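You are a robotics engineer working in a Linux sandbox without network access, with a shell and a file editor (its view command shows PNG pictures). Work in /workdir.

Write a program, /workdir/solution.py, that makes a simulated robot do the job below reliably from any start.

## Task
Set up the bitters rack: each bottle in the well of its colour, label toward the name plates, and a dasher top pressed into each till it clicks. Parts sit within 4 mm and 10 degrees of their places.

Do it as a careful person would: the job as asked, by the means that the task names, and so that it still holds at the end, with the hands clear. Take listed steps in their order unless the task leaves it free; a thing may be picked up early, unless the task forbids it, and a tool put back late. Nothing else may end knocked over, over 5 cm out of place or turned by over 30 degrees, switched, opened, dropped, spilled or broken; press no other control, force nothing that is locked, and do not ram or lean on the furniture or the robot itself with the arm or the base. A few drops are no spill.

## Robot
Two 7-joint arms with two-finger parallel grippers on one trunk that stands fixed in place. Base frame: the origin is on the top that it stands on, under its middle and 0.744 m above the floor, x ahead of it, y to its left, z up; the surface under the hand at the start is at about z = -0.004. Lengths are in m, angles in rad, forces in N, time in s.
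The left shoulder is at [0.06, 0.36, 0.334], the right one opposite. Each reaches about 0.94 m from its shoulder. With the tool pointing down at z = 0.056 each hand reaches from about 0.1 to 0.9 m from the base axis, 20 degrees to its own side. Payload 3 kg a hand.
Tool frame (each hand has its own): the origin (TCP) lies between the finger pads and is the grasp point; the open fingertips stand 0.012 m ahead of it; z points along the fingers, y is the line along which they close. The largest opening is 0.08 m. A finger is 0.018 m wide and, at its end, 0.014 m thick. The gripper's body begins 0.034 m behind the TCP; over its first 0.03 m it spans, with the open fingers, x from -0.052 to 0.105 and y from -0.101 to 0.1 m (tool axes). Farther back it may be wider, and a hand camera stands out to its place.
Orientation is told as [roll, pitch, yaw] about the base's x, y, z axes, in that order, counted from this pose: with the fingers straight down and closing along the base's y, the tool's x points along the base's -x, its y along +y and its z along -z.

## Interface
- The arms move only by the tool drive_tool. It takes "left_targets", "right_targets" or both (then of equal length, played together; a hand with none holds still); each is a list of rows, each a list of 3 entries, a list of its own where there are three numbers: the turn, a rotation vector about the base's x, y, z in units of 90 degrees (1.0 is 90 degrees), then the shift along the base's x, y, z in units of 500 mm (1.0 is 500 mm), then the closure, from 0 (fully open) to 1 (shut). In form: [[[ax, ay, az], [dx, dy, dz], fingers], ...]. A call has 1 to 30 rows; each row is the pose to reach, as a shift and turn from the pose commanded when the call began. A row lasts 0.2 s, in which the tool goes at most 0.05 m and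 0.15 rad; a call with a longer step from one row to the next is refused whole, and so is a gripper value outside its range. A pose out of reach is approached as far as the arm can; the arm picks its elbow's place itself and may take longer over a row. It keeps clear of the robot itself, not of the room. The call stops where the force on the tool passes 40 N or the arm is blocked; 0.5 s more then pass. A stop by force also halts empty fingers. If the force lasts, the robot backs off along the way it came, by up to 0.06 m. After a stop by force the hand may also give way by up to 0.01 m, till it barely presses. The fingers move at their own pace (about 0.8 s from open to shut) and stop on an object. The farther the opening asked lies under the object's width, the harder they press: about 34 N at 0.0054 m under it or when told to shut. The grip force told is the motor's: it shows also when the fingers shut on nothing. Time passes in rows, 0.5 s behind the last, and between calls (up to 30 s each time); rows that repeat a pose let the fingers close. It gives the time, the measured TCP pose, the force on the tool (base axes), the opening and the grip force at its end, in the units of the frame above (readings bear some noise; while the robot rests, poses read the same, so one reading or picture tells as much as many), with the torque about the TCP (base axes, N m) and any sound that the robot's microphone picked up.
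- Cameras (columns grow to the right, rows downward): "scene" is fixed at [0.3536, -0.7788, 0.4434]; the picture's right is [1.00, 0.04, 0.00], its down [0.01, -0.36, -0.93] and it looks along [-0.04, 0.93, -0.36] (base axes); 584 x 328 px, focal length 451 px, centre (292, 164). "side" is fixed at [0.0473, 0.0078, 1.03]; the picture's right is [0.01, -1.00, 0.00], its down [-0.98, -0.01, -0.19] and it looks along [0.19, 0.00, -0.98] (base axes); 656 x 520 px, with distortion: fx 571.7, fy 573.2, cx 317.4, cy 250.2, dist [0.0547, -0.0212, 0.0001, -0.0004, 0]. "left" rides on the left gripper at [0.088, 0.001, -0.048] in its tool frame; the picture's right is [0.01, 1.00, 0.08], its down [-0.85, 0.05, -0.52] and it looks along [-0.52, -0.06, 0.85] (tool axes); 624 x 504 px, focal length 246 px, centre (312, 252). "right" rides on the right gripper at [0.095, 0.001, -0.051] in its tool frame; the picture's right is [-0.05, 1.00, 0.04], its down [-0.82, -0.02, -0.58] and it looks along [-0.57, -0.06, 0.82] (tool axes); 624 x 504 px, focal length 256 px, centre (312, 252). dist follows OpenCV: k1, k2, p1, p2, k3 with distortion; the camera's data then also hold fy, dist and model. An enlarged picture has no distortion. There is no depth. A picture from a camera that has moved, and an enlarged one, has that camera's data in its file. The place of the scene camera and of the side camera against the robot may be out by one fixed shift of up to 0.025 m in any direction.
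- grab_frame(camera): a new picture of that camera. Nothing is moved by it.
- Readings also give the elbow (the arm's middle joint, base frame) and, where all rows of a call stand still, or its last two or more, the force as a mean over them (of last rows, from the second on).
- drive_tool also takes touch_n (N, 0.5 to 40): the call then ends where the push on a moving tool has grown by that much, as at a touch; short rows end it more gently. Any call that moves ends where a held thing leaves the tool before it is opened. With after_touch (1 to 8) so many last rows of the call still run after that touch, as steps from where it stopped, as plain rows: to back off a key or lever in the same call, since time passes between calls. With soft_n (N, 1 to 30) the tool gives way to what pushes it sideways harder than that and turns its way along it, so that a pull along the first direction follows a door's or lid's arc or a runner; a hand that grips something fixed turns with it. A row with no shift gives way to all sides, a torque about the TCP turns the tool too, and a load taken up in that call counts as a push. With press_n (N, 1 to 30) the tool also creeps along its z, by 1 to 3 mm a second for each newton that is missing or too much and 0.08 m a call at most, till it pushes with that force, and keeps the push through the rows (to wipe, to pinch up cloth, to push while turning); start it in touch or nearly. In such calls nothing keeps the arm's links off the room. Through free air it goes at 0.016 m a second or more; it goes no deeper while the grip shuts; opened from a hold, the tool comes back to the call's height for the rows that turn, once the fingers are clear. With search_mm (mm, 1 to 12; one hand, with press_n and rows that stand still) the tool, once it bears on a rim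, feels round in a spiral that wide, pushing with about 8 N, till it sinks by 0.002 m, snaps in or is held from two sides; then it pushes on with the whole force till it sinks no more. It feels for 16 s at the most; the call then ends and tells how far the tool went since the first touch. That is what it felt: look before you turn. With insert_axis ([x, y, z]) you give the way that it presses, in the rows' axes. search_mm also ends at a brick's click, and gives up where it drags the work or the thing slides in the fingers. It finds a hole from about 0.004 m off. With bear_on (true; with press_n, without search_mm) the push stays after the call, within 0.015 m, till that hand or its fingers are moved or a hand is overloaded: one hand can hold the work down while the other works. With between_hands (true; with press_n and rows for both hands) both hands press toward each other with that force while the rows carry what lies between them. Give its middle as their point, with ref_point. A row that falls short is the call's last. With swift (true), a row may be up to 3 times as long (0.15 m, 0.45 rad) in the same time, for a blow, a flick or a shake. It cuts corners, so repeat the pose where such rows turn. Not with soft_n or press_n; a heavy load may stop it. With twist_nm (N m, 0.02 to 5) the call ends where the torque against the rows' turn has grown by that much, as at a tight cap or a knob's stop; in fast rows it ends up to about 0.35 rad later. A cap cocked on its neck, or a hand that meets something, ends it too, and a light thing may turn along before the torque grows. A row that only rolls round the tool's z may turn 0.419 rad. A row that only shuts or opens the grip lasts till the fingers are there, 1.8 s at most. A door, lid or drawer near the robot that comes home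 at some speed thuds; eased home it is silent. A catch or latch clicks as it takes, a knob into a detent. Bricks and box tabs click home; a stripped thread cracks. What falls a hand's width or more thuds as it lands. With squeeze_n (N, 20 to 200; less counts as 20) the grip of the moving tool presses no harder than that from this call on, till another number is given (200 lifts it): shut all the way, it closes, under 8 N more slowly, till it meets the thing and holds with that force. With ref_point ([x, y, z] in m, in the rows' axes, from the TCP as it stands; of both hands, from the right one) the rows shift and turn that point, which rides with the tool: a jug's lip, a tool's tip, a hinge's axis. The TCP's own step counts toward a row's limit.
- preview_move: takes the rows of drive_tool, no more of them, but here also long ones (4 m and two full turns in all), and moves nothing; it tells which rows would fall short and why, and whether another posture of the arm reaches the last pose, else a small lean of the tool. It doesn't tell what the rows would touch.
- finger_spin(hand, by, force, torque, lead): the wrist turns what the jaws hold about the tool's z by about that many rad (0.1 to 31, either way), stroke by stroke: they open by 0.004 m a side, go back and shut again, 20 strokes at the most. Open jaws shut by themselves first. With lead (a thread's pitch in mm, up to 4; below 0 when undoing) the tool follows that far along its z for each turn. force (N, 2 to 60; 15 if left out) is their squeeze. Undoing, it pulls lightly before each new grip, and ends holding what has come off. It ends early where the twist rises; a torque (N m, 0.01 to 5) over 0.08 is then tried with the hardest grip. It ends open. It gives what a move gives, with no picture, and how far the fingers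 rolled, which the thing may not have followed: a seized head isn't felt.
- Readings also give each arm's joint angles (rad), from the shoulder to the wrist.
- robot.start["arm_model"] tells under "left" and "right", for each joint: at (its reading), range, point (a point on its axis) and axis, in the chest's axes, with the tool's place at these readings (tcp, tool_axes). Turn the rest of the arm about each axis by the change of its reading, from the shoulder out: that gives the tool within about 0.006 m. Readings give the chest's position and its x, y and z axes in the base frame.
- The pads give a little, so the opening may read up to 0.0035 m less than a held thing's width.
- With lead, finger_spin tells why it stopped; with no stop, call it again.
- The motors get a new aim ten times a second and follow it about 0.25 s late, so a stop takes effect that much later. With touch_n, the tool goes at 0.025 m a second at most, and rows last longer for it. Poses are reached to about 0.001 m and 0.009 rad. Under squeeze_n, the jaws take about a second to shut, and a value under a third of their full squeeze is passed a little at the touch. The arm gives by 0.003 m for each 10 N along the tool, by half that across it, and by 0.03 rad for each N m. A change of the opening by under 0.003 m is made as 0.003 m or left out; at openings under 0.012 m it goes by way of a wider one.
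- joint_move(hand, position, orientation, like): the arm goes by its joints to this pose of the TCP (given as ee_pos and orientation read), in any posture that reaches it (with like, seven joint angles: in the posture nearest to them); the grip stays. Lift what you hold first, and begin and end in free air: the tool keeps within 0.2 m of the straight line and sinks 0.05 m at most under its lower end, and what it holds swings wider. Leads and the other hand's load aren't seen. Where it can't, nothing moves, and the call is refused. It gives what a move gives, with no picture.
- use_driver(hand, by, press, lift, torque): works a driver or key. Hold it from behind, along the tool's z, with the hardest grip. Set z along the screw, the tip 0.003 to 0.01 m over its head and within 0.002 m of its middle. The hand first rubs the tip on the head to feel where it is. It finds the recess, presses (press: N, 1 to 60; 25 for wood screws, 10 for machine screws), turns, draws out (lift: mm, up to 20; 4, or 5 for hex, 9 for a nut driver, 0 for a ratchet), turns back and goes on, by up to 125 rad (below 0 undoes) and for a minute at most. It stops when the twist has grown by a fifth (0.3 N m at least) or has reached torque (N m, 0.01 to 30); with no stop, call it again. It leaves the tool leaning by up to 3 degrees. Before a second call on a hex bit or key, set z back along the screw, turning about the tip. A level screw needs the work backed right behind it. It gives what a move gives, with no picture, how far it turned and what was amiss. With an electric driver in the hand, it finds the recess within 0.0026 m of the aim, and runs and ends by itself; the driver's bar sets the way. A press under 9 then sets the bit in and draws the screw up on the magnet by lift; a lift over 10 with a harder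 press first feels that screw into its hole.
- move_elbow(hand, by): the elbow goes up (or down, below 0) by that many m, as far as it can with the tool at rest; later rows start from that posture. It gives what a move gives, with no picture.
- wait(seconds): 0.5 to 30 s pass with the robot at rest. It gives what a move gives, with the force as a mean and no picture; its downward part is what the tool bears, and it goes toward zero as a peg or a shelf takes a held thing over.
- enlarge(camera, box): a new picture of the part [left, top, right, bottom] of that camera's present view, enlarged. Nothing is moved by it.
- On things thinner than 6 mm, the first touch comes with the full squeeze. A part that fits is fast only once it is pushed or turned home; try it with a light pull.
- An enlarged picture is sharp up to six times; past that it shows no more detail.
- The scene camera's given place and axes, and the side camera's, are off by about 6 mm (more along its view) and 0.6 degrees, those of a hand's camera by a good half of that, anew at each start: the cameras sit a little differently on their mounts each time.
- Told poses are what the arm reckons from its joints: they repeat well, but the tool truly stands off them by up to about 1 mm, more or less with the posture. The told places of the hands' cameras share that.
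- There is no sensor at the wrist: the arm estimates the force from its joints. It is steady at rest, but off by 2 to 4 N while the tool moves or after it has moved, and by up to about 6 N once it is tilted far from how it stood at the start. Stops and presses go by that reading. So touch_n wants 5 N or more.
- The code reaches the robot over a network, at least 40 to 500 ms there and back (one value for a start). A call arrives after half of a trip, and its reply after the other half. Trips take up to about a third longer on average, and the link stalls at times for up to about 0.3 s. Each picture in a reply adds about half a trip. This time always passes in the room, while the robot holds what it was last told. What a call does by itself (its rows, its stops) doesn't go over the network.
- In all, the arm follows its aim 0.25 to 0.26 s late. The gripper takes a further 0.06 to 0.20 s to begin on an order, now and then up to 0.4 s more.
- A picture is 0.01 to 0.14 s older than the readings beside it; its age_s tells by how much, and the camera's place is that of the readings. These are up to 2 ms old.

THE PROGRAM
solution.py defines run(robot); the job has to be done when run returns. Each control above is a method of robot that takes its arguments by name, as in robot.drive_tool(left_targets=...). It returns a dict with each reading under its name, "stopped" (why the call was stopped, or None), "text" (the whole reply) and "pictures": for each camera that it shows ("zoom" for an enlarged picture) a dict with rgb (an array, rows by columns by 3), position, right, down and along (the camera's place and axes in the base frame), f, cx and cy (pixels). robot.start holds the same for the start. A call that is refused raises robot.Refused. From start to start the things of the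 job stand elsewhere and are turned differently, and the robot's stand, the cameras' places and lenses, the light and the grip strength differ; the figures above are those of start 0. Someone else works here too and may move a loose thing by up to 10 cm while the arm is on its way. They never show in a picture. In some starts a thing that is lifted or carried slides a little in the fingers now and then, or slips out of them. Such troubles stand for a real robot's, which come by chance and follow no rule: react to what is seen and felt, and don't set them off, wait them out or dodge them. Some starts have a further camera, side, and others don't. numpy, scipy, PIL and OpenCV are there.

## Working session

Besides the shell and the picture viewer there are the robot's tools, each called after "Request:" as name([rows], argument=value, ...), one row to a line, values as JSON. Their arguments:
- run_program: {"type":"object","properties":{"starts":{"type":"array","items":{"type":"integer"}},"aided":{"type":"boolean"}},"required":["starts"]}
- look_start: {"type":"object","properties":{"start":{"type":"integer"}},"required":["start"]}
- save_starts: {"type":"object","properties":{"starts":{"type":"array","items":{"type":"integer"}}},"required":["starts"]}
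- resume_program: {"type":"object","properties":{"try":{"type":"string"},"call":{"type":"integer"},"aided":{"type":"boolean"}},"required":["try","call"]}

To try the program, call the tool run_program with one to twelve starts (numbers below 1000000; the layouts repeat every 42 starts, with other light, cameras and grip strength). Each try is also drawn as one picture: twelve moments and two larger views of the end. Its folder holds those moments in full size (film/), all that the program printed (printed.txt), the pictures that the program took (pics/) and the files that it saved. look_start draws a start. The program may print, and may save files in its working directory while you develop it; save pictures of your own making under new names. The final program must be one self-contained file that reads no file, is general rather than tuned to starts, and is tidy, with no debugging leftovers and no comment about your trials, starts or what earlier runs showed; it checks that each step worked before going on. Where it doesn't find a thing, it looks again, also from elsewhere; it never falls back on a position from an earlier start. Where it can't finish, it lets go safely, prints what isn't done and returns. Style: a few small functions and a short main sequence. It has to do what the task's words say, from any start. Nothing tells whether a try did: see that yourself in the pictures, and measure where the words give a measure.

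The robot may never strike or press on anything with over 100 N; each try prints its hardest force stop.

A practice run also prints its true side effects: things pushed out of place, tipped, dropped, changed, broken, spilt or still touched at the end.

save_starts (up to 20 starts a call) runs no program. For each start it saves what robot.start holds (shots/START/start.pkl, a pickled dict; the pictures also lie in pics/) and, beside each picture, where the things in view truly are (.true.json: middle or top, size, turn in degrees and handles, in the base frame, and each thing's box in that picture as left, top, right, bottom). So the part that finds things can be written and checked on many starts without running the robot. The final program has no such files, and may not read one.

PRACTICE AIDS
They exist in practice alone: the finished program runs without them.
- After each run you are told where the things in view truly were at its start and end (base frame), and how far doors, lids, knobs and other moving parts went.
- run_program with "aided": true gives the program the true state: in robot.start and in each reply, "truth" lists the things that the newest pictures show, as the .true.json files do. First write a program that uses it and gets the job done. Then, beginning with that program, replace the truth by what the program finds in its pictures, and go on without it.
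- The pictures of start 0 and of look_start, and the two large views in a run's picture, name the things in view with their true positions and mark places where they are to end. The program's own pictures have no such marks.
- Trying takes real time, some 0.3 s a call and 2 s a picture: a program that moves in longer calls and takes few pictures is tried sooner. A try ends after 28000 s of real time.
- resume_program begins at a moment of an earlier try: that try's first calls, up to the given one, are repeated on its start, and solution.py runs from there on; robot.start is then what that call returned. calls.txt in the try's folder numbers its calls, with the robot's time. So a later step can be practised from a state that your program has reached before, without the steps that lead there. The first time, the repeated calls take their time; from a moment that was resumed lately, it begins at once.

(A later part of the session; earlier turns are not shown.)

```bash
cd /workdir/dev; cat p3_plan.py p5_job.py
```

```text
# ---------------------------------------------------------------- planning

HOVER = 0.045


def posture_cost(world, arm, postures, things, other_at_rest=True):
    """A cost for links near things, near the other arm, or near each other."""
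    pose, links = arm.links(postures)
    other = next(each for each in world.arms if each is not arm)
    other_pose, other_links = other.links((other.rest if other_at_rest else other.joints)[None])
    mine = np.concatenate([links, carried(pose, arm.casing()[:, :3])], 1)
    theirs = np.concatenate([other_links, carried(other_pose, other.casing()[:, :3])], 1)
    radii = np.r_[LINK_RADII, arm.casing()[:, 3]]

    def gap(first, spheres, second):
        apart = norm(mine[:, first, None] - spheres[:, None, second], axis=3)
        return (apart - radii[first, None] - radii[second]).min(axis=(1, 2))

    return (crowding(links[:, 4:], LINK_RADII[4:] + 0.012, things, 0.025)
            + 2 * gap_cost(gap(slice(4, None), theirs, slice(None)) - 0.035, 0.03)
            + gap_cost((ROOM[:, 3] - mine[:, 13:] @ ROOM[:, :3].T - radii[13:, None]).min(axis=(1, 2)), 0.02)
            + sum(5 * np.exp(-norm(postures - barred, axis=1) / 0.3) for barred in arm.barred)
            + gap_cost(gap(slice(13, None), mine, slice(0, 5)) - 0.015, 0.015)
            + gap_cost(gap(slice(18, None), mine, slice(7, 13)) - 0.005, 0.01))


def reach(world, arm, goals, hovers, costs, things, opening=0.08, room=0.008):
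    """For each tool pose, entered from its hover: what that costs, and the best posture at the hover."""
    hand = arm.hand(opening)
    for poses, weight in ((goals, 2.5), (hovers, 0.5)):
        costs = costs + weight * crowding(carried(poses, hand[:, :3]), hand[:, 3], things, room)
    best = np.argsort(costs - RNG.exponential(1.0, len(goals)))[:min(120, np.isfinite(costs).sum())]
    result, postures = np.full(len(goals), np.inf), np.zeros((len(goals), 7))
    if len(best) == 0:
        return result, postures
    index = np.repeat(best, min(80, 1800 // len(best)))
    seeds = RNG.uniform([-1, -0.6, -1, 1.6, -1.5, 0.2, -3.6], [1, 0.9, 1, 2.7, 1.5, 1.9, 2.0], (len(index), 7))
    wrists = goals[index, :3] @ [0, 0, -0.2, 1] - arm.points[0]
    seeds[:, 0] += np.arctan2(wrists[:, 1], wrists[:, 0]) * arm.axes[0, 2]
    low, solved = arm.solve(goals[index], seeds)
    high, lifted = arm.solve(hovers[index], low, rounds=5)
    for k, cost in zip(*rate_postures(world, arm, low, high, solved & lifted, things)):
        if costs[index[k]] + cost < result[index[k]]:
            result[index[k]], postures[index[k]] = costs[index[k]] + cost, high[k]
    return result, postures


def rate_postures(world, arm, low, high, solved, things):
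    """Prefers postures with room, that move freely, with the elbow up, on the arm's own side and near the present one."""
    usable = np.flatnonzero(solved & (abs(high - low).max(axis=1) < 0.45))
    if len(usable) == 0:
        return [], []
    low, high = low[usable], high[usable]
    pose, points, axes = arm.chain(low)
    freedom = np.linalg.svd(joint_rates(pose, points, axes), compute_uv=False)[:, -1]
    cost = posture_cost(world, arm, low, things) + posture_cost(world, arm, high, things)
    cost += 2 * np.exp(-np.minimum(arm.slack(low), arm.slack(high)) / 0.12) + 2 * abs(high - low).max(axis=1)
    cost += 4 * gap_cost(freedom - 0.02, 0.025) + 0.08 * low[:, 4] ** 4
    cost += 2 * (0.66 - points[:, 3, 2]) + 2 * np.maximum(-arm.side * points[:, 5, 1], 0)
    return usable, cost + 0.1 * norm(high - arm.joints, axis=1)


def best_posture(world, arms, goals, hovers, costs=0.0, opening=0.08):
    """The arm that best reaches one of the goals, its posture at the hover, and which goal that is."""
    choices = [(*reach(world, arm, goals, hovers, costs, world.obstacles(), opening), arm) for arm in arms]
    costs, postures, arm = min(choices, key=lambda choice: choice[0].min())
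    if np.isinf(costs.min()):
        raise Setback("no posture of the arm reaches there")
    return arm, postures[costs.argmin()], costs.argmin()


def leg_cost(world, arm, start, end, spheres, things):
    """What a straight move of the joints costs: its length, weighted by how near it passes things."""
    length = abs(end - start).max()
    postures = np.linspace(start, end, int(length / 0.06) + 4)[1:-1]
    near = crowding(carried(arm.chain(postures)[0], spheres[:, :3]), spheres[:, 3], things, 0.025)
    if np.isinf(near).any():
        return np.inf
    return 0.3 + length * (1 + np.mean(12 * near + 3 * posture_cost(world, arm, postures, things, False)))


def moving_spheres(arm):
    """The hand and what it holds."""
    spheres = arm.hand(arm.width)
    if arm.held:
        load = arm.held.point(np.vstack([part.points[::3] for part in arm.held.parts]))
        spheres = np.vstack([spheres, np.c_[load, np.full(len(load), 0.004)]])
    return spheres


def route(world, arm, goal):
    """Postures that lead clear of everything to the goal, over raised and, if need be, random ones."""
    things, spheres, ends = world.obstacles(), moving_spheres(arm), np.array([arm.joints, goal])
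    nodes = list(ends)
    for height in (0.06, 0.14, 0.26):
        postures, solved = arm.solve(raised(arm.chain(ends)[0], height), ends, rounds=14)
        nodes += list(postures[solved])
    costs = np.zeros((80, 80))
    for _ in range(5):
        for i, j in zip(*np.triu_indices(len(nodes), 1)):
            costs[i, j] = costs[i, j] or leg_cost(world, arm, nodes[i], nodes[j], spheres, things)
        total, before = dijkstra(costs, directed=False, indices=0, return_predecessors=True)
        if np.isfinite(total[1]):
            path = [1]
            while before[path[0]] != 0:
                path.insert(0, before[path[0]])
            return [nodes[k] for k in path]
        spare = RNG.dirichlet([1, 1, 1], 200) @ [*ends, arm.rest] + RNG.normal(0, 0.4, (200, 7))
        free = (arm.slack(spare) > 0.1) & (arm.chain(spare)[0][:, 2, 3] > 0.3)
        nodes += list(spare[free & (posture_cost(world, arm, spare, things) < 0.5)][:8])
    raise Setback(f"the {arm.name} arm has no clear way")


def follow(arm, posture):
    """Swings to the posture, in pieces short enough for the tool to go nearly straight."""
    way = arm.chain(np.linspace(arm.joints, posture, 9))[0][:, :3, 3]
    bulge = norm(way - np.linspace(way[0], way[-1], 9), axis=1).max()
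    if bulge > 0.1 or way[:, 2].min() < way[[0, -1], 2].min() - 0.025:
        follow(arm, (arm.joints + posture) / 2)
        follow(arm, posture)
    else:
        arm.swing(posture)


def travel(world, arm, goal):
    """Takes the arm to a posture, after sending the other one to its rest."""
    for mover in sorted(world.arms, key=lambda each: each is arm):
        target = goal if mover is arm else mover.rest
        if abs(mover.joints - target).max() > (0.01 if mover is arm else 0.2):
            for posture in route(world, mover, target):
                follow(mover, posture)


@dataclass
class Grips:
    """Ways to hold a thing: the tool's poses and their hovers in the thing's frame, and their costs."""
    poses: np.ndarray
    hovers: np.ndarray
    costs: np.ndarray
    opening: float


@dataclass
class Pick:
    """How one hand picks a thing up, so that it can also put it where it belongs."""
    cost: float
    thing: Thing
    arm: Arm
    grip: np.ndarray
    hover: np.ndarray
    opening: float
    posture: np.ndarray


def cheapest(picks):
    return min((pick for pick in picks if pick and np.isfinite(pick.cost)), key=lambda pick: pick.cost, default=None)


def plan_pick(world, thing, families, places=(), place_costs=0.0):
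    """The best pick with one of the grips that also reaches one of the places, if any are given; or None."""
    things, picks = world.obstacles(but=thing), []
    for arm, grips in product(world.arms, families):
        costs, postures = reach(world, arm, thing.pose @ grips.poses, thing.pose @ grips.hovers,
                                grips.costs, things, grips.opening)
        usable = np.argsort(costs)[:min(np.isfinite(costs).sum(), 3 + 1500 // (1 + len(places)))]
        if len(usable) == 0:
            continue
        costs = costs[usable, None]
        if len(places):
            goals = (np.array(places) @ grips.poses[usable, None]).reshape(-1, 4, 4)
            costs = (costs + np.zeros(len(places)) + place_costs).ravel()
            costs = reach(world, arm, goals, raised(goals, HOVER), costs, things, grips.opening)[0]
        k = usable[costs.reshape(len(usable), -1).min(axis=1).argmin()]
        picks.append(Pick(costs.min(), thing, arm, grips.poses[k], grips.hovers[k], grips.opening, postures[k]))
    return cheapest(picks)


def neck_grips(bottle):
    """Grips round a bottle's neck, from any side; the straighter the better."""
    ways = grid(range(0, 360, 15), (-50, -30, -15, 0, 15, 30, 45))
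    poses = np.array([frame(UP * (NECK_GRIP * bottle.size + abs(tilt) * 5e-5)) @ spin(UP, turn) @ spin(Y, tilt) @ DOWNWARD
                      for turn, tilt in ways])
    return Grips(poses, frame(bottle.pose[2, :3] * HOVER) @ poses, abs(ways[:, 1]) / 20, 0.042)


def top_grips(top, ways, costs, width):
    """Grips on a lying top, each (turn, tilt), with the fingertips just off the table."""
    poses, tips = [], grid((-0.009, 0.009), [0], [0.012])
    for turn, tilt in ways:
        pose = spin(X, turn) @ spin(Y, 90 - tilt) @ spin(X, 180)
        poses.append(frame(X * (0.0025 - COLLAR_RADIUS * top.size - carried(pose, tips)[:, 0].min()) + UP * 0.0025) @ pose)
    return Grips(np.array(poses), poses @ frame(-UP * HOVER), costs, width + 0.011)


def setting_grips(top):
    """Grips on the collar, leaning so far toward the spout that the top can be stood in a neck."""
    ways = grid([0], (45, 37, 28))
    return top_grips(top, ways, (45 - ways[:, 1]) / 30, 2 * COLLAR_RADIUS * top.size)


def shifting_grips(top):
    """Grips for laying a top elsewhere: best across its collar, else from end to end, else slantwise."""
    ways = grid(range(0, 360, 15), (-15, 0, 10, 20, 30, 38, 45))
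    slant = abs((ways[:, 0] + 90) % 180 - 90)
    costs, across = np.interp(slant, [0, 30, 60, 90], [0, 2.5, 2.5, 1]) + abs(ways[:, 1]) / 90, slant < 20
    return [top_grips(top, ways[across], costs[across], 2 * COLLAR_RADIUS * top.size),
            top_grips(top, ways[~across], costs[~across], 2 * SPOUT_TIP * top.size)]


def seats(world):
    """The flavours, poses and costs of the ways a top can stand in a bottle; middle ones first, while there is room."""
    return zip(*[(flavour, world.seat(flavour) @ spin(UP, turn), 0.5 * abs(world.flavours.index(flavour) - 2))
                 for flavour in world.untopped for turn in range(0, 360, 10)])


def free_places(world, thing, room):
    """Poses on the table, turned at random, with that much room around them."""
    places = grid(np.arange(0.16, 0.46, 0.03), np.arange(-0.42, 0.43, 0.03), [world.height])
    gaps = [other.distance(places) for other in world.obstacles(but=thing) if other.parts is not TABLE]
    return np.array([frame(place, UP * heading) for place in places[np.min(gaps, axis=0) > room]
                     for heading in RNG.uniform(0, 2 * np.pi, 5)])


def handy_spots(world, top):
    """Poses on the free table, with costs, from which a top can be set into a bottle once all are racked."""
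    spots = free_places(world, top, 0.045) @ lying(UP * COLLAR_RADIUS * top.size, 0)
    world = filled(world)
    things, grips = world.obstacles(but=top), setting_grips(top)
    goals, costs = np.array(list(seats(world))[1]) @ grips.poses[0], np.inf
    for arm in world.arms:
        setting = reach(world, arm, goals, raised(goals, HOVER), 0, things, grips.opening)[0].min()
        picking = reach(world, arm, spots @ grips.poses[0], spots @ grips.hovers[0], 0, things, room=0.02)[0]
        costs = np.minimum(costs, setting + picking)
    return spots[np.isfinite(costs)], costs[np.isfinite(costs)]


def filled(world):
    """The world as it will be with every bottle in its well."""
    return replace(world, bottles={key: replace(bottle, pose=world.well(key)) for key, bottle in world.bottles.items()})


def lookout(arm, eye, target, across):
    """The tool's pose that puts its camera at the eye, looking at the target, the picture's right near `across`."""
    along = (np.array(target) - eye) / norm(np.array(target) - eye)
    down = np.cross(along, across) / norm(np.cross(along, across))
    camera = camera_pose({"position": eye, "right": np.cross(down, along), "down": down, "along": along})
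    return camera @ spin(X, -10) @ inv(arm.mount)


# ---------------------------------------------------------------- handling

NUDGED = np.array([0.001, 0.001, 0, 0, 0, 0.005])


def fetch(world, pick):
    """Carries out a pick, looking at the thing once more from right above it."""
    arm, thing = pick.arm, pick.thing
    arm.grip(pick.opening)
    travel(world, arm, pick.posture)
    recheck(world, arm, thing)
    hover, grip = thing.pose @ pick.hover, thing.pose @ pick.grip
    if norm((hover - arm.aim)[:3, 3]) > 0.008 or norm(turn_between(hover, arm.aim)) > 0.2:
        raise Setback(f"the {thing.name} has moved")
    reached = arm.drive(hover) and arm.drive(grip, step=0.005, touch_n=8)
    if reached:
        arm.grip(0.0)
    if not reached or arm.width < 0.016:
        arm.barred.append(pick.posture)
        arm.grip(pick.opening)
        arm.drive(hover)
        raise Setback(f"the fingers did not get round the {thing.name}")
    arm.held, arm.origin, thing.pose = thing, (pick.posture, hover, grip), inv(arm.pose) @ thing.pose
    arm.drive(hover)
    return arm


def bring_over(world, arm, places, costs=0.0):
    """Carries the held thing to just above the best of the places; returns which that is."""
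    goals = np.array(places) @ inv(arm.held.pose)
    _, posture, choice = best_posture(world, [arm], goals, raised(goals, HOVER), costs, arm.width + 0.012)
    travel(world, arm, posture)
    return choice


def lower(arm, place, depth=0.0):
    """Lowers the held thing onto its place, or into a hole that deep, feeling for the hole if it meets the rim."""
    goal = place @ inv(arm.held.pose)
    arm.drive(raised(goal, depth + 0.008))
    arm.drive(raised(goal, -0.002), step=0.003, touch_n=7)
    if depth and (arm.pose - goal)[2, 3] > depth / 2:
        arm.trace([arm.aim] * 3, press_n=8, search_mm=4, insert_axis=[0, 0, -1])
    if (arm.pose - goal)[2, 3] > max(depth / 2, 0.005):
        arm.barred.append(arm.joints)
        raise Setback(f"the {arm.held.name} did not go down all the way")


def let_go(arm, hover=None):
    thing, arm.held = arm.held, None
    thing.pose = arm.pose @ thing.pose
    arm.grip(arm.width + 0.012)
    arm.drive(raised(arm.aim, HOVER) if hover is None else hover)


def set_aside(world, pick, spots, costs=0.0):
    """Moves a thing to the best of these spots on the table."""
    arm = fetch(world, pick)
    spot = spots[bring_over(world, arm, spots, costs)]
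    check_hold(arm)
    lower(arm, spot)
    let_go(arm)
    pick.thing.pose, pick.thing.known = spot, False


def rack_bottle(world, arm, flavour):
    """Stands the held bottle in its well."""
    bottle = arm.held
    bring_over(world, arm, [world.well(flavour)])
    recheck(world, arm, world.rack, NUDGED)
    check_hold(arm)
    lower(arm, world.well(flavour), WELL_DEPTH)
    let_go(arm)
    world.racked.add(flavour)
    bottle.pose = world.well(flavour)
    recheck(world, arm, bottle, NUDGED)


def set_top(world, arm):
    """Stands the held top in the neck of a bottle that has none."""
    top, (flavours, places, costs) = arm.held, seats(world)
    choice = bring_over(world, arm, places, costs)
    flavour, seat = flavours[choice], places[choice]
    bottle = world.bottles[flavour]
    arm.drive(raised(seat @ inv(top.pose), 0.025))
    view = check_hold(arm, [bottle.point(BAND.points)])
    band = replace(bottle, looks=bottle.looks[-1:])
    if not locate(view, band, spread=[0.002, 0.002, 0, 0, 0, 0], axes=view.told) > CONVINCING:
        bottle.known = False
        raise Setback(f"the {bottle.name} is not where it was")
    seat, arm.snapped = frame(band.place - bottle.place) @ seat, False
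    lower(arm, seat, CORK_DEPTH)
    let_go(arm)
    world.loose_tops.remove(top)
    world.tops[flavour], top.pose = top, seat
    if arm.snapped:
        world.clicked.add(flavour)
    recheck(world, arm, top, [0.001, 0.001, 0.002, 0.02, 0.02, 0])


def press_top(world, flavour):
    """Pushes a top home with the shut fingertips, and listens for its click."""
    def over_spout(turn):
        return frame(top.point(UP * SPOUT_TIP) + UP * 0.02) @ spin(UP, turn) @ DOWNWARD

    top, turns = world.tops[flavour], range(0, 360, 30)
    goals = np.array([over_spout(turn) for turn in turns])
    arm, posture, choice = best_posture(world, world.arms, goals, raised(goals, 0.03), opening=0.0)
    arm.grip(0.0)
    travel(world, arm, posture)
    recheck(world, arm, top, NUDGED)
    start, arm.snapped = over_spout(turns[choice]), False
    arm.drive(start)
    arm.drive(raised(start, -0.028), step=0.001, touch_n=32)
    arm.drive(raised(start, 0.03))
    if not arm.snapped:
        raise Setback(f"no click from the top of the {flavour} bottle")
    world.clicked.add(flavour)
    recheck(world, arm, top, NUDGED)


# ---------------------------------------------------------------- the job

def shift_top(world, tops):
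    """Lays the handiest of these tops where it can be picked for setting; tells whether one could be reached."""
    plans = {top: handy_spots(world, top) for top in tops}
    pick = cheapest(plan_pick(world, top, shifting_grips(top), *plans[top]) for top in tops if len(plans[top][0]))
    if pick:
        set_aside(world, pick, *plans[pick.thing])
    return bool(pick)


def hemmed_in(world, top):
    """Whether racking the bottles would make this top hard to reach."""
    if world.rack.distance(top.place[None])[0] > 0.09:
        return False
    now, later = (plan_pick(state, top, shifting_grips(top)) for state in (world, filled(world)))
    return now and (not later or later.cost > max(now.cost + 1.5, 7))


def next_bottle(world):
    if shift_top(world, [top for top in world.loose_tops if hemmed_in(world, top)]):
        return
    for flavour in world.flavours:
        bottle = world.bottles[flavour]
        if flavour in world.racked:
            continue
        if not bottle.known:
            examine(world, bottle)
        places = [world.well(flavour)] if bottle.upright else free_places(world, bottle, 0.07)
        pick = plan_pick(world, bottle, [neck_grips(bottle)], places)
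        if pick:
            return rack_bottle(world, fetch(world, pick), flavour) if bottle.upright else set_aside(world, pick, places)
    raise Setback("no grip reaches the remaining bottles")


def next_top(world):
    _, places, costs = seats(world)
    pick = cheapest(plan_pick(world, top, [setting_grips(top)], places, costs) for top in world.loose_tops)
    if pick:
        set_top(world, fetch(world, pick))
    elif not shift_top(world, world.loose_tops):
        raise Setback("no further top is in sight and within reach")


def advance(world):
    """Does the next step of the job."""
    for thing in (world.rack, *map(world.bottles.get, world.racked), *world.tops.values(), *world.loose_tops):
        if not thing.known:
            examine(world, thing)
    if len(world.racked) < len(FLAVOURS):
        next_bottle(world)
    elif world.untopped:
        next_top(world)
    else:
        press_top(world, next(flavour for flavour in world.flavours if flavour not in world.clicked))


def rise(world):
    """Takes the hands up and back from where they start."""
    for arm in world.arms:
        arm.drive(raised(arm.aim, 0.42 - arm.aim[2, 3]), step=0.025)
        arm.drive(frame([0.46, 0.36 * arm.side, 0.42]) @ DOWNWARD, step=0.025)
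        eye, target = np.multiply(LOOKOUTS[-1], [1, arm.side, 1])
        arm.rest = arm.solve(lookout(arm, eye, target, Y)[None], np.array([[-0.5, -0.3, 0, 2, 0, 1.8, -0.5]]))[0][0]


def stand_back(world):
    """Lifts the hands off the work, returns what they hold to where it came from, and takes them to their rest."""
    for arm in sorted(world.arms, key=lambda each: each.aim[2, 3]):
        if arm.aim[2, 3] < 0.25:
            arm.drive(raised(arm.aim, HOVER), touch_n=12)
        if arm.held:
            posture, hover, grip = arm.origin
            travel(world, arm, posture)
            arm.drive(hover)
            arm.drive(grip, step=0.005, touch_n=7)
            let_go(arm, hover)
        travel(world, arm, arm.rest)


def report(world):
    for flavour in FLAVOURS:
        if flavour not in world.racked:
            print(f"Not done: the {flavour} bottle is not in its well.")
        if flavour not in world.clicked:
            print(f"Not done: the {flavour} bottle has no top clicked in.")


def run(robot):
    unseen = Thing("unseen", [slab(200, 900, 0, 290)], frame(X * 0.62))
    world = World([Arm(robot, "left"), Arm(robot, "right")], [unseen])
    rise(world)
    for attempts_left in range(15, -2, -1):
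        try:
            if attempts_left > 0 and len(world.clicked) < len(FLAVOURS):
                stand_back(world)
                survey(world)
                while len(world.clicked) < len(FLAVOURS):
                    advance(world)
            stand_back(world)
            break
        except (Setback, robot.Refused) as trouble:
            print(f"Looking again: {trouble}.")
    report(world)
```

```bash
cd /workdir/dev; cat p4_look.py p4_see.py
```

```text
# ---------------------------------------------------------------- pictures

def tones(rgb):
    """Colours as a point in the colour wheel and the logarithm of their brightness."""
    rgb = np.float32(rgb) + 8
    bright = rgb.max(axis=-1, keepdims=True)
    return np.concatenate([rgb / bright @ np.float32([[1, 0], [-0.5, 0.866], [-0.5, -0.866]]), np.log(bright)], -1)


def unlike(seen, colour):
    """How far the tones are from the colour, which may be somewhat paler or deeper."""
    hue = tones(colour)[:2]
    depth = np.clip(seen[..., :2] @ hue / (hue @ hue), 0.85, 1.3)
    return norm(seen[..., :2] - depth[..., None] * hue, axis=-1)


class View:
    """A picture from a hand's camera."""

    def __init__(self, arm, picture):
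        self.arm, self.told, self.rgb = arm, camera_pose(picture), picture["rgb"]
        self.focal, self.centre = picture["f"], np.array([picture["cx"], picture["cy"]]) - 0.5
        self.tones = tones(cv2.GaussianBlur(np.float32(self.rgb), (0, 0), 0.6))
        self.hand = arm.hand_thing()

    def local(self, points):
        return carried(inv(self.told @ frame(*self.arm.mount_error)), points)

    def project(self, points):
        local = self.local(points)
        return self.centre + self.focal * local[..., :2] / np.maximum(local[..., 2:], 1e-3)

    def sample(self, pixels):
        """The tones at rows of pixels; not a number where they are hidden or outside the picture."""
        return cv2.remap(self.tones, np.float32(pixels), None, cv2.INTER_LINEAR, borderValue=(np.nan,) * 3)

    def hide(self, things, border=0.002):
        for thing in things:
            for part in thing.parts:
                points = thing.point(part.points + border * np.sign(part.points - part.points.mean(axis=0)))
                pixels = self.project(points[self.local(points)[:, 2] > 0.01])
                if len(pixels):
                    cv2.fillConvexPoly(self.tones, cv2.convexHull(np.int32(pixels.round())), (np.nan,) * 3)
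        return self


def wide_view(arm):
    return View(arm, arm.robot.grab_frame(camera=arm.name)["pictures"][arm.name])


def close_view(arm, points, border=12):
    """An enlarged picture of the part of the view that holds the points."""
    lens, size = arm.lens, np.array(arm.lens["rgb"].shape[1::-1])
    local = carried(inv(arm.pose @ arm.mount @ frame(*arm.mount_error)), points)
    pixels = [lens["cx"], lens["cy"]] + lens["f"] * local[:, :2] / np.maximum(local[:, 2:], 1e-3)
    half = size * np.clip(((np.ptp(pixels, axis=0) / 2 + border) / size).max(), 1 / 12, 0.49)
    middle = np.clip((pixels.min(axis=0) + pixels.max(axis=0)) / 2, half, size - half)
    box = np.r_[middle - half, middle + half].astype(int).tolist()
    return View(arm, arm.robot.enlarge(camera=arm.name, box=box)["pictures"]["zoom"])


def view_of(world, arm, thing):
    """A close view of the thing, with all that may stand in front of it hidden."""
    view = close_view(arm, thing.extent())
    eye = view.told[None, :3, 3]
    nearer = [other for other in world.things() if other.looks and other is not world.rack and other is not thing
              and (thing is world.rack or other.distance(eye) < thing.distance(eye))]
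    return view.hide([view.hand] + [arm.load() if other is arm.held else other for other in nearer])


def aim_camera(world, arms, thing, target, eyes, costs, heading=None):
    """Takes a camera to the best of the eyes from which nothing hides the target; returns its arm."""
    sights = target + (eyes - target)[:, None] * np.linspace(0.1, 0.9, 20)[:, None]
    costs = costs + np.minimum(4 * crowding(sights, 0.0, world.obstacles(but=thing), 0.015), 6)
    costs += 30 * np.maximum(0.16 - eyes[:, 0], 0)
    turns, choices = np.arange(0, 360, 30), []
    costs = costs[:, None] + (0 * turns if heading is None else 6 - 6 * np.cos(np.radians(turns - heading)))
    for arm in arms:
        goals = np.array([lookout(arm, eye, target, spin(UP, turn)[:3, 1]) for eye in eyes for turn in turns])
        totals, postures = reach(world, arm, goals, goals, costs.ravel(), world.obstacles(), room=0.03)
        choices.append((totals.min(), arm, postures[totals.argmin()]))
    cost, arm, posture = min(choices, key=lambda choice: choice[0])
    if np.isinf(cost):
        raise Setback(f"no camera gets near the {thing.name}")
    travel(world, arm, posture)
    return arm


def dome(target, distance, azimuths, leans):
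    """Points at a distance above a target, at these azimuths and leans from the vertical, in degrees."""
    return np.array([target + distance * (spin(UP, azimuth) @ spin(Y, lean))[:3, 2]
                     for azimuth, lean in product(azimuths, leans)])


# ---------------------------------------------------------------- fitting outlines

ON_TABLE = np.array([0.01, 0.01, 0, 0, 0, 0.5])
IN_HAND = np.array([0.002, 0.001, 0.002, 0.06, 0.06, 0.06])
SPANS = 0.008, 0.005, 0.003, 0.002
CONVINCING = 0.3


def outline(view, thing, part):
    """Points spread evenly along the part's outline, in the thing's frame, and the outline's normals in the picture."""
    pixels = view.project(thing.point(part.points))
    corners = cv2.convexHull(np.float32(pixels), returnPoints=False)[:, 0]
    corners = np.r_[corners, corners[0]]
    lengths = np.r_[0, np.cumsum(norm(np.diff(part.points[corners], axis=0), axis=1))]
    share, side = np.modf(np.interp(np.arange(0, lengths[-1] - 1e-6, lengths[-1] ** 0.5 / 130), lengths, range(len(lengths))))
    first, second = corners[side.astype(int)], corners[side.astype(int) + 1]
    normals = (pixels[second] - pixels[first]) @ [[0, -1], [1, 0]]
    points = part.points[first] + share[:, None] * (part.points[second] - part.points[first])
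    return points, normals / norm(normals, axis=1, keepdims=True)


def find_edges(view, thing, span):
    """For the outline's points in sight: they, their normals, the pixels near by where the colour ends, and how sharply."""
    found = []
    for part, colour, shine in thing.looks:
        points, normals = outline(view, thing, part)
        reach_px = np.maximum(span * view.focal / view.local(thing.point(points))[:, 2:], 2.0)
        lines = view.project(thing.point(points))[:, None] + (reach_px * normals)[:, None] * np.linspace(-1.3, 1.3, 53)[:, None]
        seen = view.sample(lines)
        step = ndimage.correlate1d(unlike(seen, colour) - shine * seen[..., 2], np.sin(np.arange(-6, 7) * np.pi / 7) / 4.4)
        best = 6 + np.nan_to_num(step * np.hanning(73)[10:-10] ** 0.5)[:, 6:-6].argmax(axis=1)
        keep = np.flatnonzero(np.isfinite(step[:, 26]))
        found.append((points[keep], normals[keep], lines[keep, best[keep]], np.nan_to_num(step[keep, best[keep]])))
    points, normals, pixels, steps = map(np.concatenate, zip(*found))
    return points, normals, pixels, np.clip((steps - 0.02) / 0.1, 0, 1)


def misses(view, thing, points, normals, pixels, _):
    """How far the outline's points are from their edges, in m."""
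    places = thing.point(points)
    return ((view.project(places) - pixels) * normals).sum(axis=1) * view.local(places)[:, 2] / view.focal


def agreement(view, thing):
    """The share of the thing's outline that the picture bears out; not a number if too little is in sight."""
    edges = find_edges(view, thing, 0.0025)
    return np.mean(edges[3] * (abs(misses(view, thing, *edges)) < 0.001)) if len(edges[3]) > 25 else np.nan


def settle(views, thing, adjust, count, spans):
    """Finds the `count` numbers, each of about unit size, with which `adjust` lays the outline on the pictures' edges."""
    def residuals(trial):
        adjust(trial)
        off = np.concatenate([misses(view, thing, *found) for view, found in zip(views, edges)]) / (0.3 * span)
        return np.r_[np.concatenate([found[3] for found in edges]) * np.sign(off) * np.log1p(off ** 2) ** 0.5, trial]

    values = np.zeros(count)
    for span in spans:
        edges = [find_edges(view, thing, span) for view in views]
        values = least_squares(residuals, values, method="lm", ftol=1e-3).x
        adjust(values)


def fit(view, thing, spread, axes, spans):
    """A copy of the thing, shifted and turned by about the spread in those axes to match the picture."""
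    def adjust(values):
        moved.pose = axes @ frame(*(values * spread).reshape(2, 3)) @ inv(axes) @ thing.pose

    moved = replace(thing)
    settle([view], moved, adjust, 6, spans)
    return moved


def locate(view, thing, poses=(), spread=ON_TABLE, axes=None):
    """Gives the thing the best pose that a fit from its own or one of the poses finds; returns how well that agrees."""
    fits = [fit(view, replace(thing, pose=pose), spread, frame(pose[:3, 3]) if axes is None else axes, SPANS[first:])
            for pose in (thing.pose, *poses) for first in (0, 2)]
    scores = [agreement(view, each) for each in fits]
    best = np.nan_to_num(scores).argmax()
    if scores[best] > CONVINCING:
        thing.pose = fits[best].pose
    return scores[best]


def calibrate(world, views):
    """Finds how the cameras sit on their brackets, together with the rack's pose and size."""
    def adjust(values):
        for arm, error in zip(world.arms, values[:12].reshape(2, 2, 3)):
            arm.mount_error = error * [[0.004], [0.006]]
        rack.pose, rack.size = start @ frame(values[12:15] * 0.01, UP * values[15] * 0.05), size + 0.04 * values[16]

    rack, start, size = world.rack, world.rack.pose, world.rack.size
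    settle(views, rack, adjust, 17, (0.012, 0.009, 0.006, 0.004, 0.003, 0.003))
    rack.known = True


def label_ink(view, bottle):
    """For each of the bottle's four faces, the share of dark print on pale paper; not a number if it is out of sight."""
    patch, shares = grid(np.arange(-32, 32) / 2000, [-0.02], np.arange(68, 136) / 2000), []
    for turn in range(0, 360, 90):
        face = replace(bottle, pose=bottle.pose @ spin(UP, turn))
        seen = view.sample(view.project(face.point(patch)).reshape(64, -1, 2))
        bright = np.nan_to_num(seen[..., 2], nan=9)
        ink = (ndimage.grey_closing(bright, 7) - bright > 0.25) & (unlike(seen, PAPER) < 0.25)
        sight = view.told[:3, 3] - face.point(patch.mean(axis=0))
        faced = -face.pose[:3, 1] @ sight > 0.3 * norm(sight) and np.isfinite(seen).mean() > 0.8
        shares.append(ink.mean() if faced else np.nan)
    return np.array(shares)


# ---------------------------------------------------------------- searching the table

LOOKOUTS = (((0.2, 0.12, 0.42), (0.12, 0.08, 0)), ((0.44, 0.15, 0.46), (0.42, 0.1, 0)), ((0.32, 0.5, 0.52), (0.3, 0.3, 0)))
CELL = 0.004
CELLS = np.stack(np.meshgrid(np.arange(-0.2, 0.9, CELL), np.arange(-0.8, 0.8, CELL), 0, indexing="ij"), -1)[:, :, 0]
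WITHIN_REACH = (CELLS @ ROOM[:, :3].T < ROOM[:, 3] - 0.04).all(axis=2)


def balance(view):
    """Takes the light's colour and strength out of a wide view, going by the table, and hides the robot in it."""
    view.hide([view.hand, ROBOT])
    pixels = view.project(CELLS[WITHIN_REACH][::7])
    columns, rows = np.int32(pixels[np.isfinite(view.sample(pixels[None])[0, :, 0])]).T
    gain = np.divide(TABLE_TOP, np.median(view.rgb[rows, columns], axis=0))
    view.tones = tones(cv2.GaussianBlur(view.rgb * gain, (0, 0), 0.6))
    return view.hide([view.hand, ROBOT])


def likeness(seen, colour, tolerance=0.14):
    """From 1 where the tones are those of the colour, in light or shade, down to 0."""
    shade = np.maximum(abs(seen[..., 2] - tones(colour)[2]) - 0.35, 0)
    return np.nan_to_num(np.exp(-(unlike(seen, colour) / tolerance) ** 2 - (shade / 0.35) ** 2))


def evidence(world, views, height, *colours):
    """For each cell, the views that show one of the colours at that height, less those that show bare table there."""
    total = 0
    for view in views:
        seen = view.sample(view.project(CELLS + UP * (world.height + height * world.size)))
        bare = likeness(seen, TABLE_TOP, 0.1)
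        total = total + (np.max([likeness(seen, colour) for colour in colours], axis=0) - 0.7 * bare if colours else bare)
    return total


def best_match(world, clues, turns=(0,), allowed=WITHIN_REACH):
    """The score and pose that best lay each clue's points (x, y) on its map."""
    best = (-np.inf, None)
    for turn in turns:
        score = 0
        for chart, points in clues:
            shifts = np.int32((points * world.size @ spin(UP, turn)[:2, :2].T / CELL).round())
            score = score + sum(np.roll(chart, -shift, (0, 1)) for shift in shifts) / len(shifts)
        cell = np.unravel_index(np.where(allowed, score, -np.inf).argmax(), allowed.shape)
        if score[cell] > best[0]:
            best = score[cell], frame(CELLS[cell] + UP * world.height) @ spin(UP, turn)
    return best


def find_rack(world, views):
    """The rack, and the flavours of its name plates from end to end."""
    plates = np.array([part.points.mean(axis=0) + grid((-0.018, 0, 0.018), (-0.006, 0.006), [0]) for part in PLATES])
    clues = [(evidence(world, views, 0.038, *INKS.values()), plates.reshape(-1, 3)[:, :2]),
             (evidence(world, views, 0.038, DARK_WOOD), grid(np.linspace(-0.165, 0.165, 10), (-0.012, 0.04)))]
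    score, pose = best_match(world, clues, range(0, 360, 3))
    if score < 1.5:
        raise Setback("the rack is not in sight")
    seen = np.array([view.sample(view.project(carried(pose, plates * world.size))) for view in views])
    order = linear_sum_assignment(np.transpose([-likeness(seen, INKS[key], 0.25).sum(axis=(0, 2)) for key in FLAVOURS]))[1]
    flavours = [FLAVOURS[k] for k in order]
    looks = [(part, INKS[flavour], 0.3) for part, flavour in zip(PLATES, flavours)]
    SC['rack'] = score
    return Thing("rack", RACK, pose, world.size, looks=looks), flavours


def find_leaflet(world, views):
    across = np.linspace(-0.2, 0.2, 9)
    clues = [(evidence(world, views, height, PAPER), grid(across, [height * 0.625])) for height in (0.007, 0.12, 0.25)]
    clues += [(evidence(world, views, 0), grid(across, [-0.01])), (evidence(world, views, 0.03), grid((-0.235, 0.235), [0.02]))]
    score, pose = best_match(world, clues, range(-140, -39, 2), CELLS[..., 0] > 0.3)
    SC['leaflet'] = score
    return Thing("leaflet", LEAFLET, pose, 1.03, 0.012)


def find_block(world, views):
    along, bare, options = np.linspace(-0.097, 0.097, 12), evidence(world, views, 0), []
    for shape, height, half in ((BLOCK, 0.016, 0.015), (BLOCK_ON_EDGE, 0.042, 0.004)):
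        clues = [(evidence(world, views, height, PALE_WOOD), grid(along, (-half, half))),
                 (0.3 * bare, grid(along[::2], (-0.05, 0.05)))]
        options.append((*best_match(world, clues, range(0, 180, 3)), shape))
    score, pose, shape = max(options, key=lambda option: option[0])
    SC['block'] = [option[0] for option in options]
    return Thing("block", shape, pose, world.size, 0.005)


def find_bottle(world, views, flavour):
    """The bottle of that flavour, standing or lying on the table; failing that, its well is the place to look."""
    charts = [evidence(world, views, height, np.multiply(LIQUIDS[flavour], light))
              for height, light in ((0.025, 0.75), (0.05, 0.85), (0.072, 1))]
    core = grid((-0.012, 0, 0.012), (-0.012, 0, 0.012))
    score, pose = best_match(world, [(chart / 3, core) for chart in charts])
    fallen, middle = best_match(world, [(charts[0], core * [2.8, 1])], range(0, 180, 15))
    SC[flavour] = [score, fallen]
    if fallen > 1.3 * score:
        score, pose = fallen, middle @ lying(np.array([-0.04, 0, 0.02]) * world.size, 0)
    return bottle_at(flavour, pose if score > 0.7 else world.well(flavour), world.size)


def find_tops(world, views):
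    """Small brass things with bare table around them."""
    ring = 0.03 * np.array([spin(UP, turn)[:2, 0] for turn in range(0, 360, 45)])
    brass = evidence(world, views, COLLAR_RADIUS, BRASS)
    clues = [(brass, grid((-0.004, 0, 0.004), (-0.004, 0, 0.004))), (-2 * np.maximum(brass, 0), ring)]
    tops, allowed = [], WITHIN_REACH.copy()
    SC['tops'] = []
    while len(tops) < 8:
        score, pose = best_match(world, clues, allowed=allowed)
        SC['tops'].append(score)
        if score < 0.4:
            break
        tops.append(top_at(lying(pose[:3, 3] + UP * COLLAR_RADIUS * world.size, 0), world.size))
        allowed &= norm(CELLS - pose[:3, 3], axis=2) > 0.028
    return tops


def chart_table(world, views):
    """Finds all things roughly in the wide views, hiding each as it is found."""
    def explained(thing):
        for view in views:
            view.hide([thing], 0.005)
        return thing

    rack, flavours = find_rack(world, [balance(view) for view in views])
    if not world.rack or not world.rack.same_place(rack):
        world.rack, world.flavours = rack, flavours
    world.follow_rack()
    for thing in (world.rack, *world.tops.values(), *map(world.bottles.get, world.racked)):
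        explained(thing)
    world.fixtures = [explained(find_leaflet(world, views)), explained(find_block(world, views))]
    for flavour in FLAVOURS[::-1]:
        if flavour not in world.racked:
            world.bottles[flavour] = explained(find_bottle(world, views, flavour))
    world.loose_tops = find_tops(world, views)


def survey(world):
    """Looks over the whole table with both hands, each time from a little elsewhere."""
    views, first = [], not world.rack
    for arm, (eye, target) in product(world.arms, np.array(LOOKOUTS)):
        eyes = eye + RNG.uniform(-0.04, 0.04, (4, 3)) * (not first)
        goals = np.array([lookout(arm, each * [1, arm.side, 1], target * [1, arm.side, 1], Y) for each in eyes])
        travel(world, arm, best_posture(world, [arm], goals, goals)[1])
        views.append(wide_view(arm))
    chart_table(world, views)
    if not world.arms[0].mount_error.any():
        close = [rack_view(world, arm, *angles) for arm in world.arms[::-1] for angles in RACK_ANGLES]
        calibrate(world, [view.hide(world.bottles.values(), 0.008) for view in close + [balance(view) for view in views]])
        chart_table(world, views)


# ---------------------------------------------------------------- looking closely

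RACK_ANGLES = (180, 5, 0), (90, 33, 80), (-90, 33, -80), (180, 42, -150)


def rack_view(world, arm, azimuth, lean, heading):
    """A view of the name plates from about that side, with the camera turned about so."""
    target, swerves = world.rack.point([0, -0.02, 0.038]), np.array([-50, -25, 0, 25, 50])
    eyes = dome(target, 0.29, arm.side * azimuth + swerves, [lean, lean / 2])
    aim_camera(world, [arm], world.rack, target, eyes, grid(abs(swerves) / 40, [0, 1.5]).sum(axis=1), arm.side * heading)
    return view_of(world, arm, world.rack)


def look_at(world, thing, lean, costs=0.0):
    """A view of the thing from the best of twelve sides."""
    target = thing.extent().mean(axis=0)
    eyes = dome(target, 0.27, range(0, 360, 30), [lean, lean / 2 + 12])
    costs = np.repeat(costs + RNG.uniform(0, 1, 12), 2) + [0, 1.5] * 12
    return view_of(world, aim_camera(world, world.arms, thing, target, eyes, costs), thing)


def find_label(world, bottle):
    """Looks round the standing bottle till its label is seen, and turns its pose to match; tells whether it was."""
    inks, costs, sides = np.full(4, np.nan), np.zeros(12), dome(0, 1, range(0, 360, 30), [90])
    for look in range(4):
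        view = look_at(world, bottle, 47, costs)
        if not locate(view, bottle, [bottle.pose @ spin(UP, turn) for turn in (30, 60) if look == 0]) > CONVINCING:
            return False
        inks = np.fmax(inks, label_ink(view, bottle))
        guesses = np.nan_to_num(inks, nan=0.05 if np.isnan(inks).sum() == 1 else 0)
        if guesses.max() >= 0.05:
            bottle.pose = bottle.pose @ spin(UP, 90 * guesses.argmax())
            return True
        unseen = np.array([-(bottle.pose @ spin(UP, 90 * k))[:3, 1] for k in np.flatnonzero(np.isnan(inks))])
        costs = -12 * np.clip(sides @ unseen.reshape(-1, 3).T - 0.35, 0, 0.35).sum(axis=1)
    return False


def examine(world, thing):
    """Measures a thing from close by. What is not there is struck from the lists."""
    flavour = thing.name.split()[0]
    if thing in world.loose_tops:
        turns = [thing.pose @ spin(X, turn) for turn in range(45, 360, 45)]
        thing.known = locate(look_at(world, thing, 5), thing, turns) > CONVINCING
    elif not thing.upright:
        ends = [thing.pose @ frame(UP * 0.04) @ spin(X, turn) @ frame(UP * -0.04) for turn in (-15, 15, 165, 180, 195)]
        thing.known = locate(look_at(world, thing, 5), thing, ends) > CONVINCING
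    elif flavour in FLAVOURS and flavour not in world.racked:
        thing.known = find_label(world, thing)
    else:
        thing.known = any(locate(look_at(world, thing, lean), thing) > CONVINCING for lean in (35, 20, 47))
    if thing is world.rack:
        world.follow_rack()
    if not thing.known and thing in world.loose_tops:
        world.loose_tops.remove(thing)
    elif not thing.known:
        world.racked.discard(flavour)
        world.tops = {key: top for key, top in world.tops.items() if top is not thing and key != flavour}
        raise Setback(f"the {thing.name} is not where it seemed to be")


def recheck(world, arm, thing, spread=ON_TABLE):
    """Measures the thing from where the hand is, if it can be seen from there."""
    if locate(view_of(world, arm, thing), thing, spread=spread) <= CONVINCING:
        thing.known = False
        raise Setback(f"the {thing.name} is not where it was")


def check_hold(arm, others=()):
    """Measures how the held thing now sits in the fingers; returns the view, which shows the other points too."""
    load = arm.load()
    view = close_view(arm, np.vstack([load.extent(), *others]))
    swings = [arm.pose @ spin(Y, turn) @ arm.held.pose for turn in (-7, 7)]
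    if not locate(view.hide([view.hand] * (load.parts is BOTTLE), 0), load, swings, IN_HAND, arm.pose) > CONVINCING:
        raise Setback(f"the {load.name} is askew in the fingers")
    arm.held.pose = inv(arm.pose) @ load.pose
    return view


SC = {}
```

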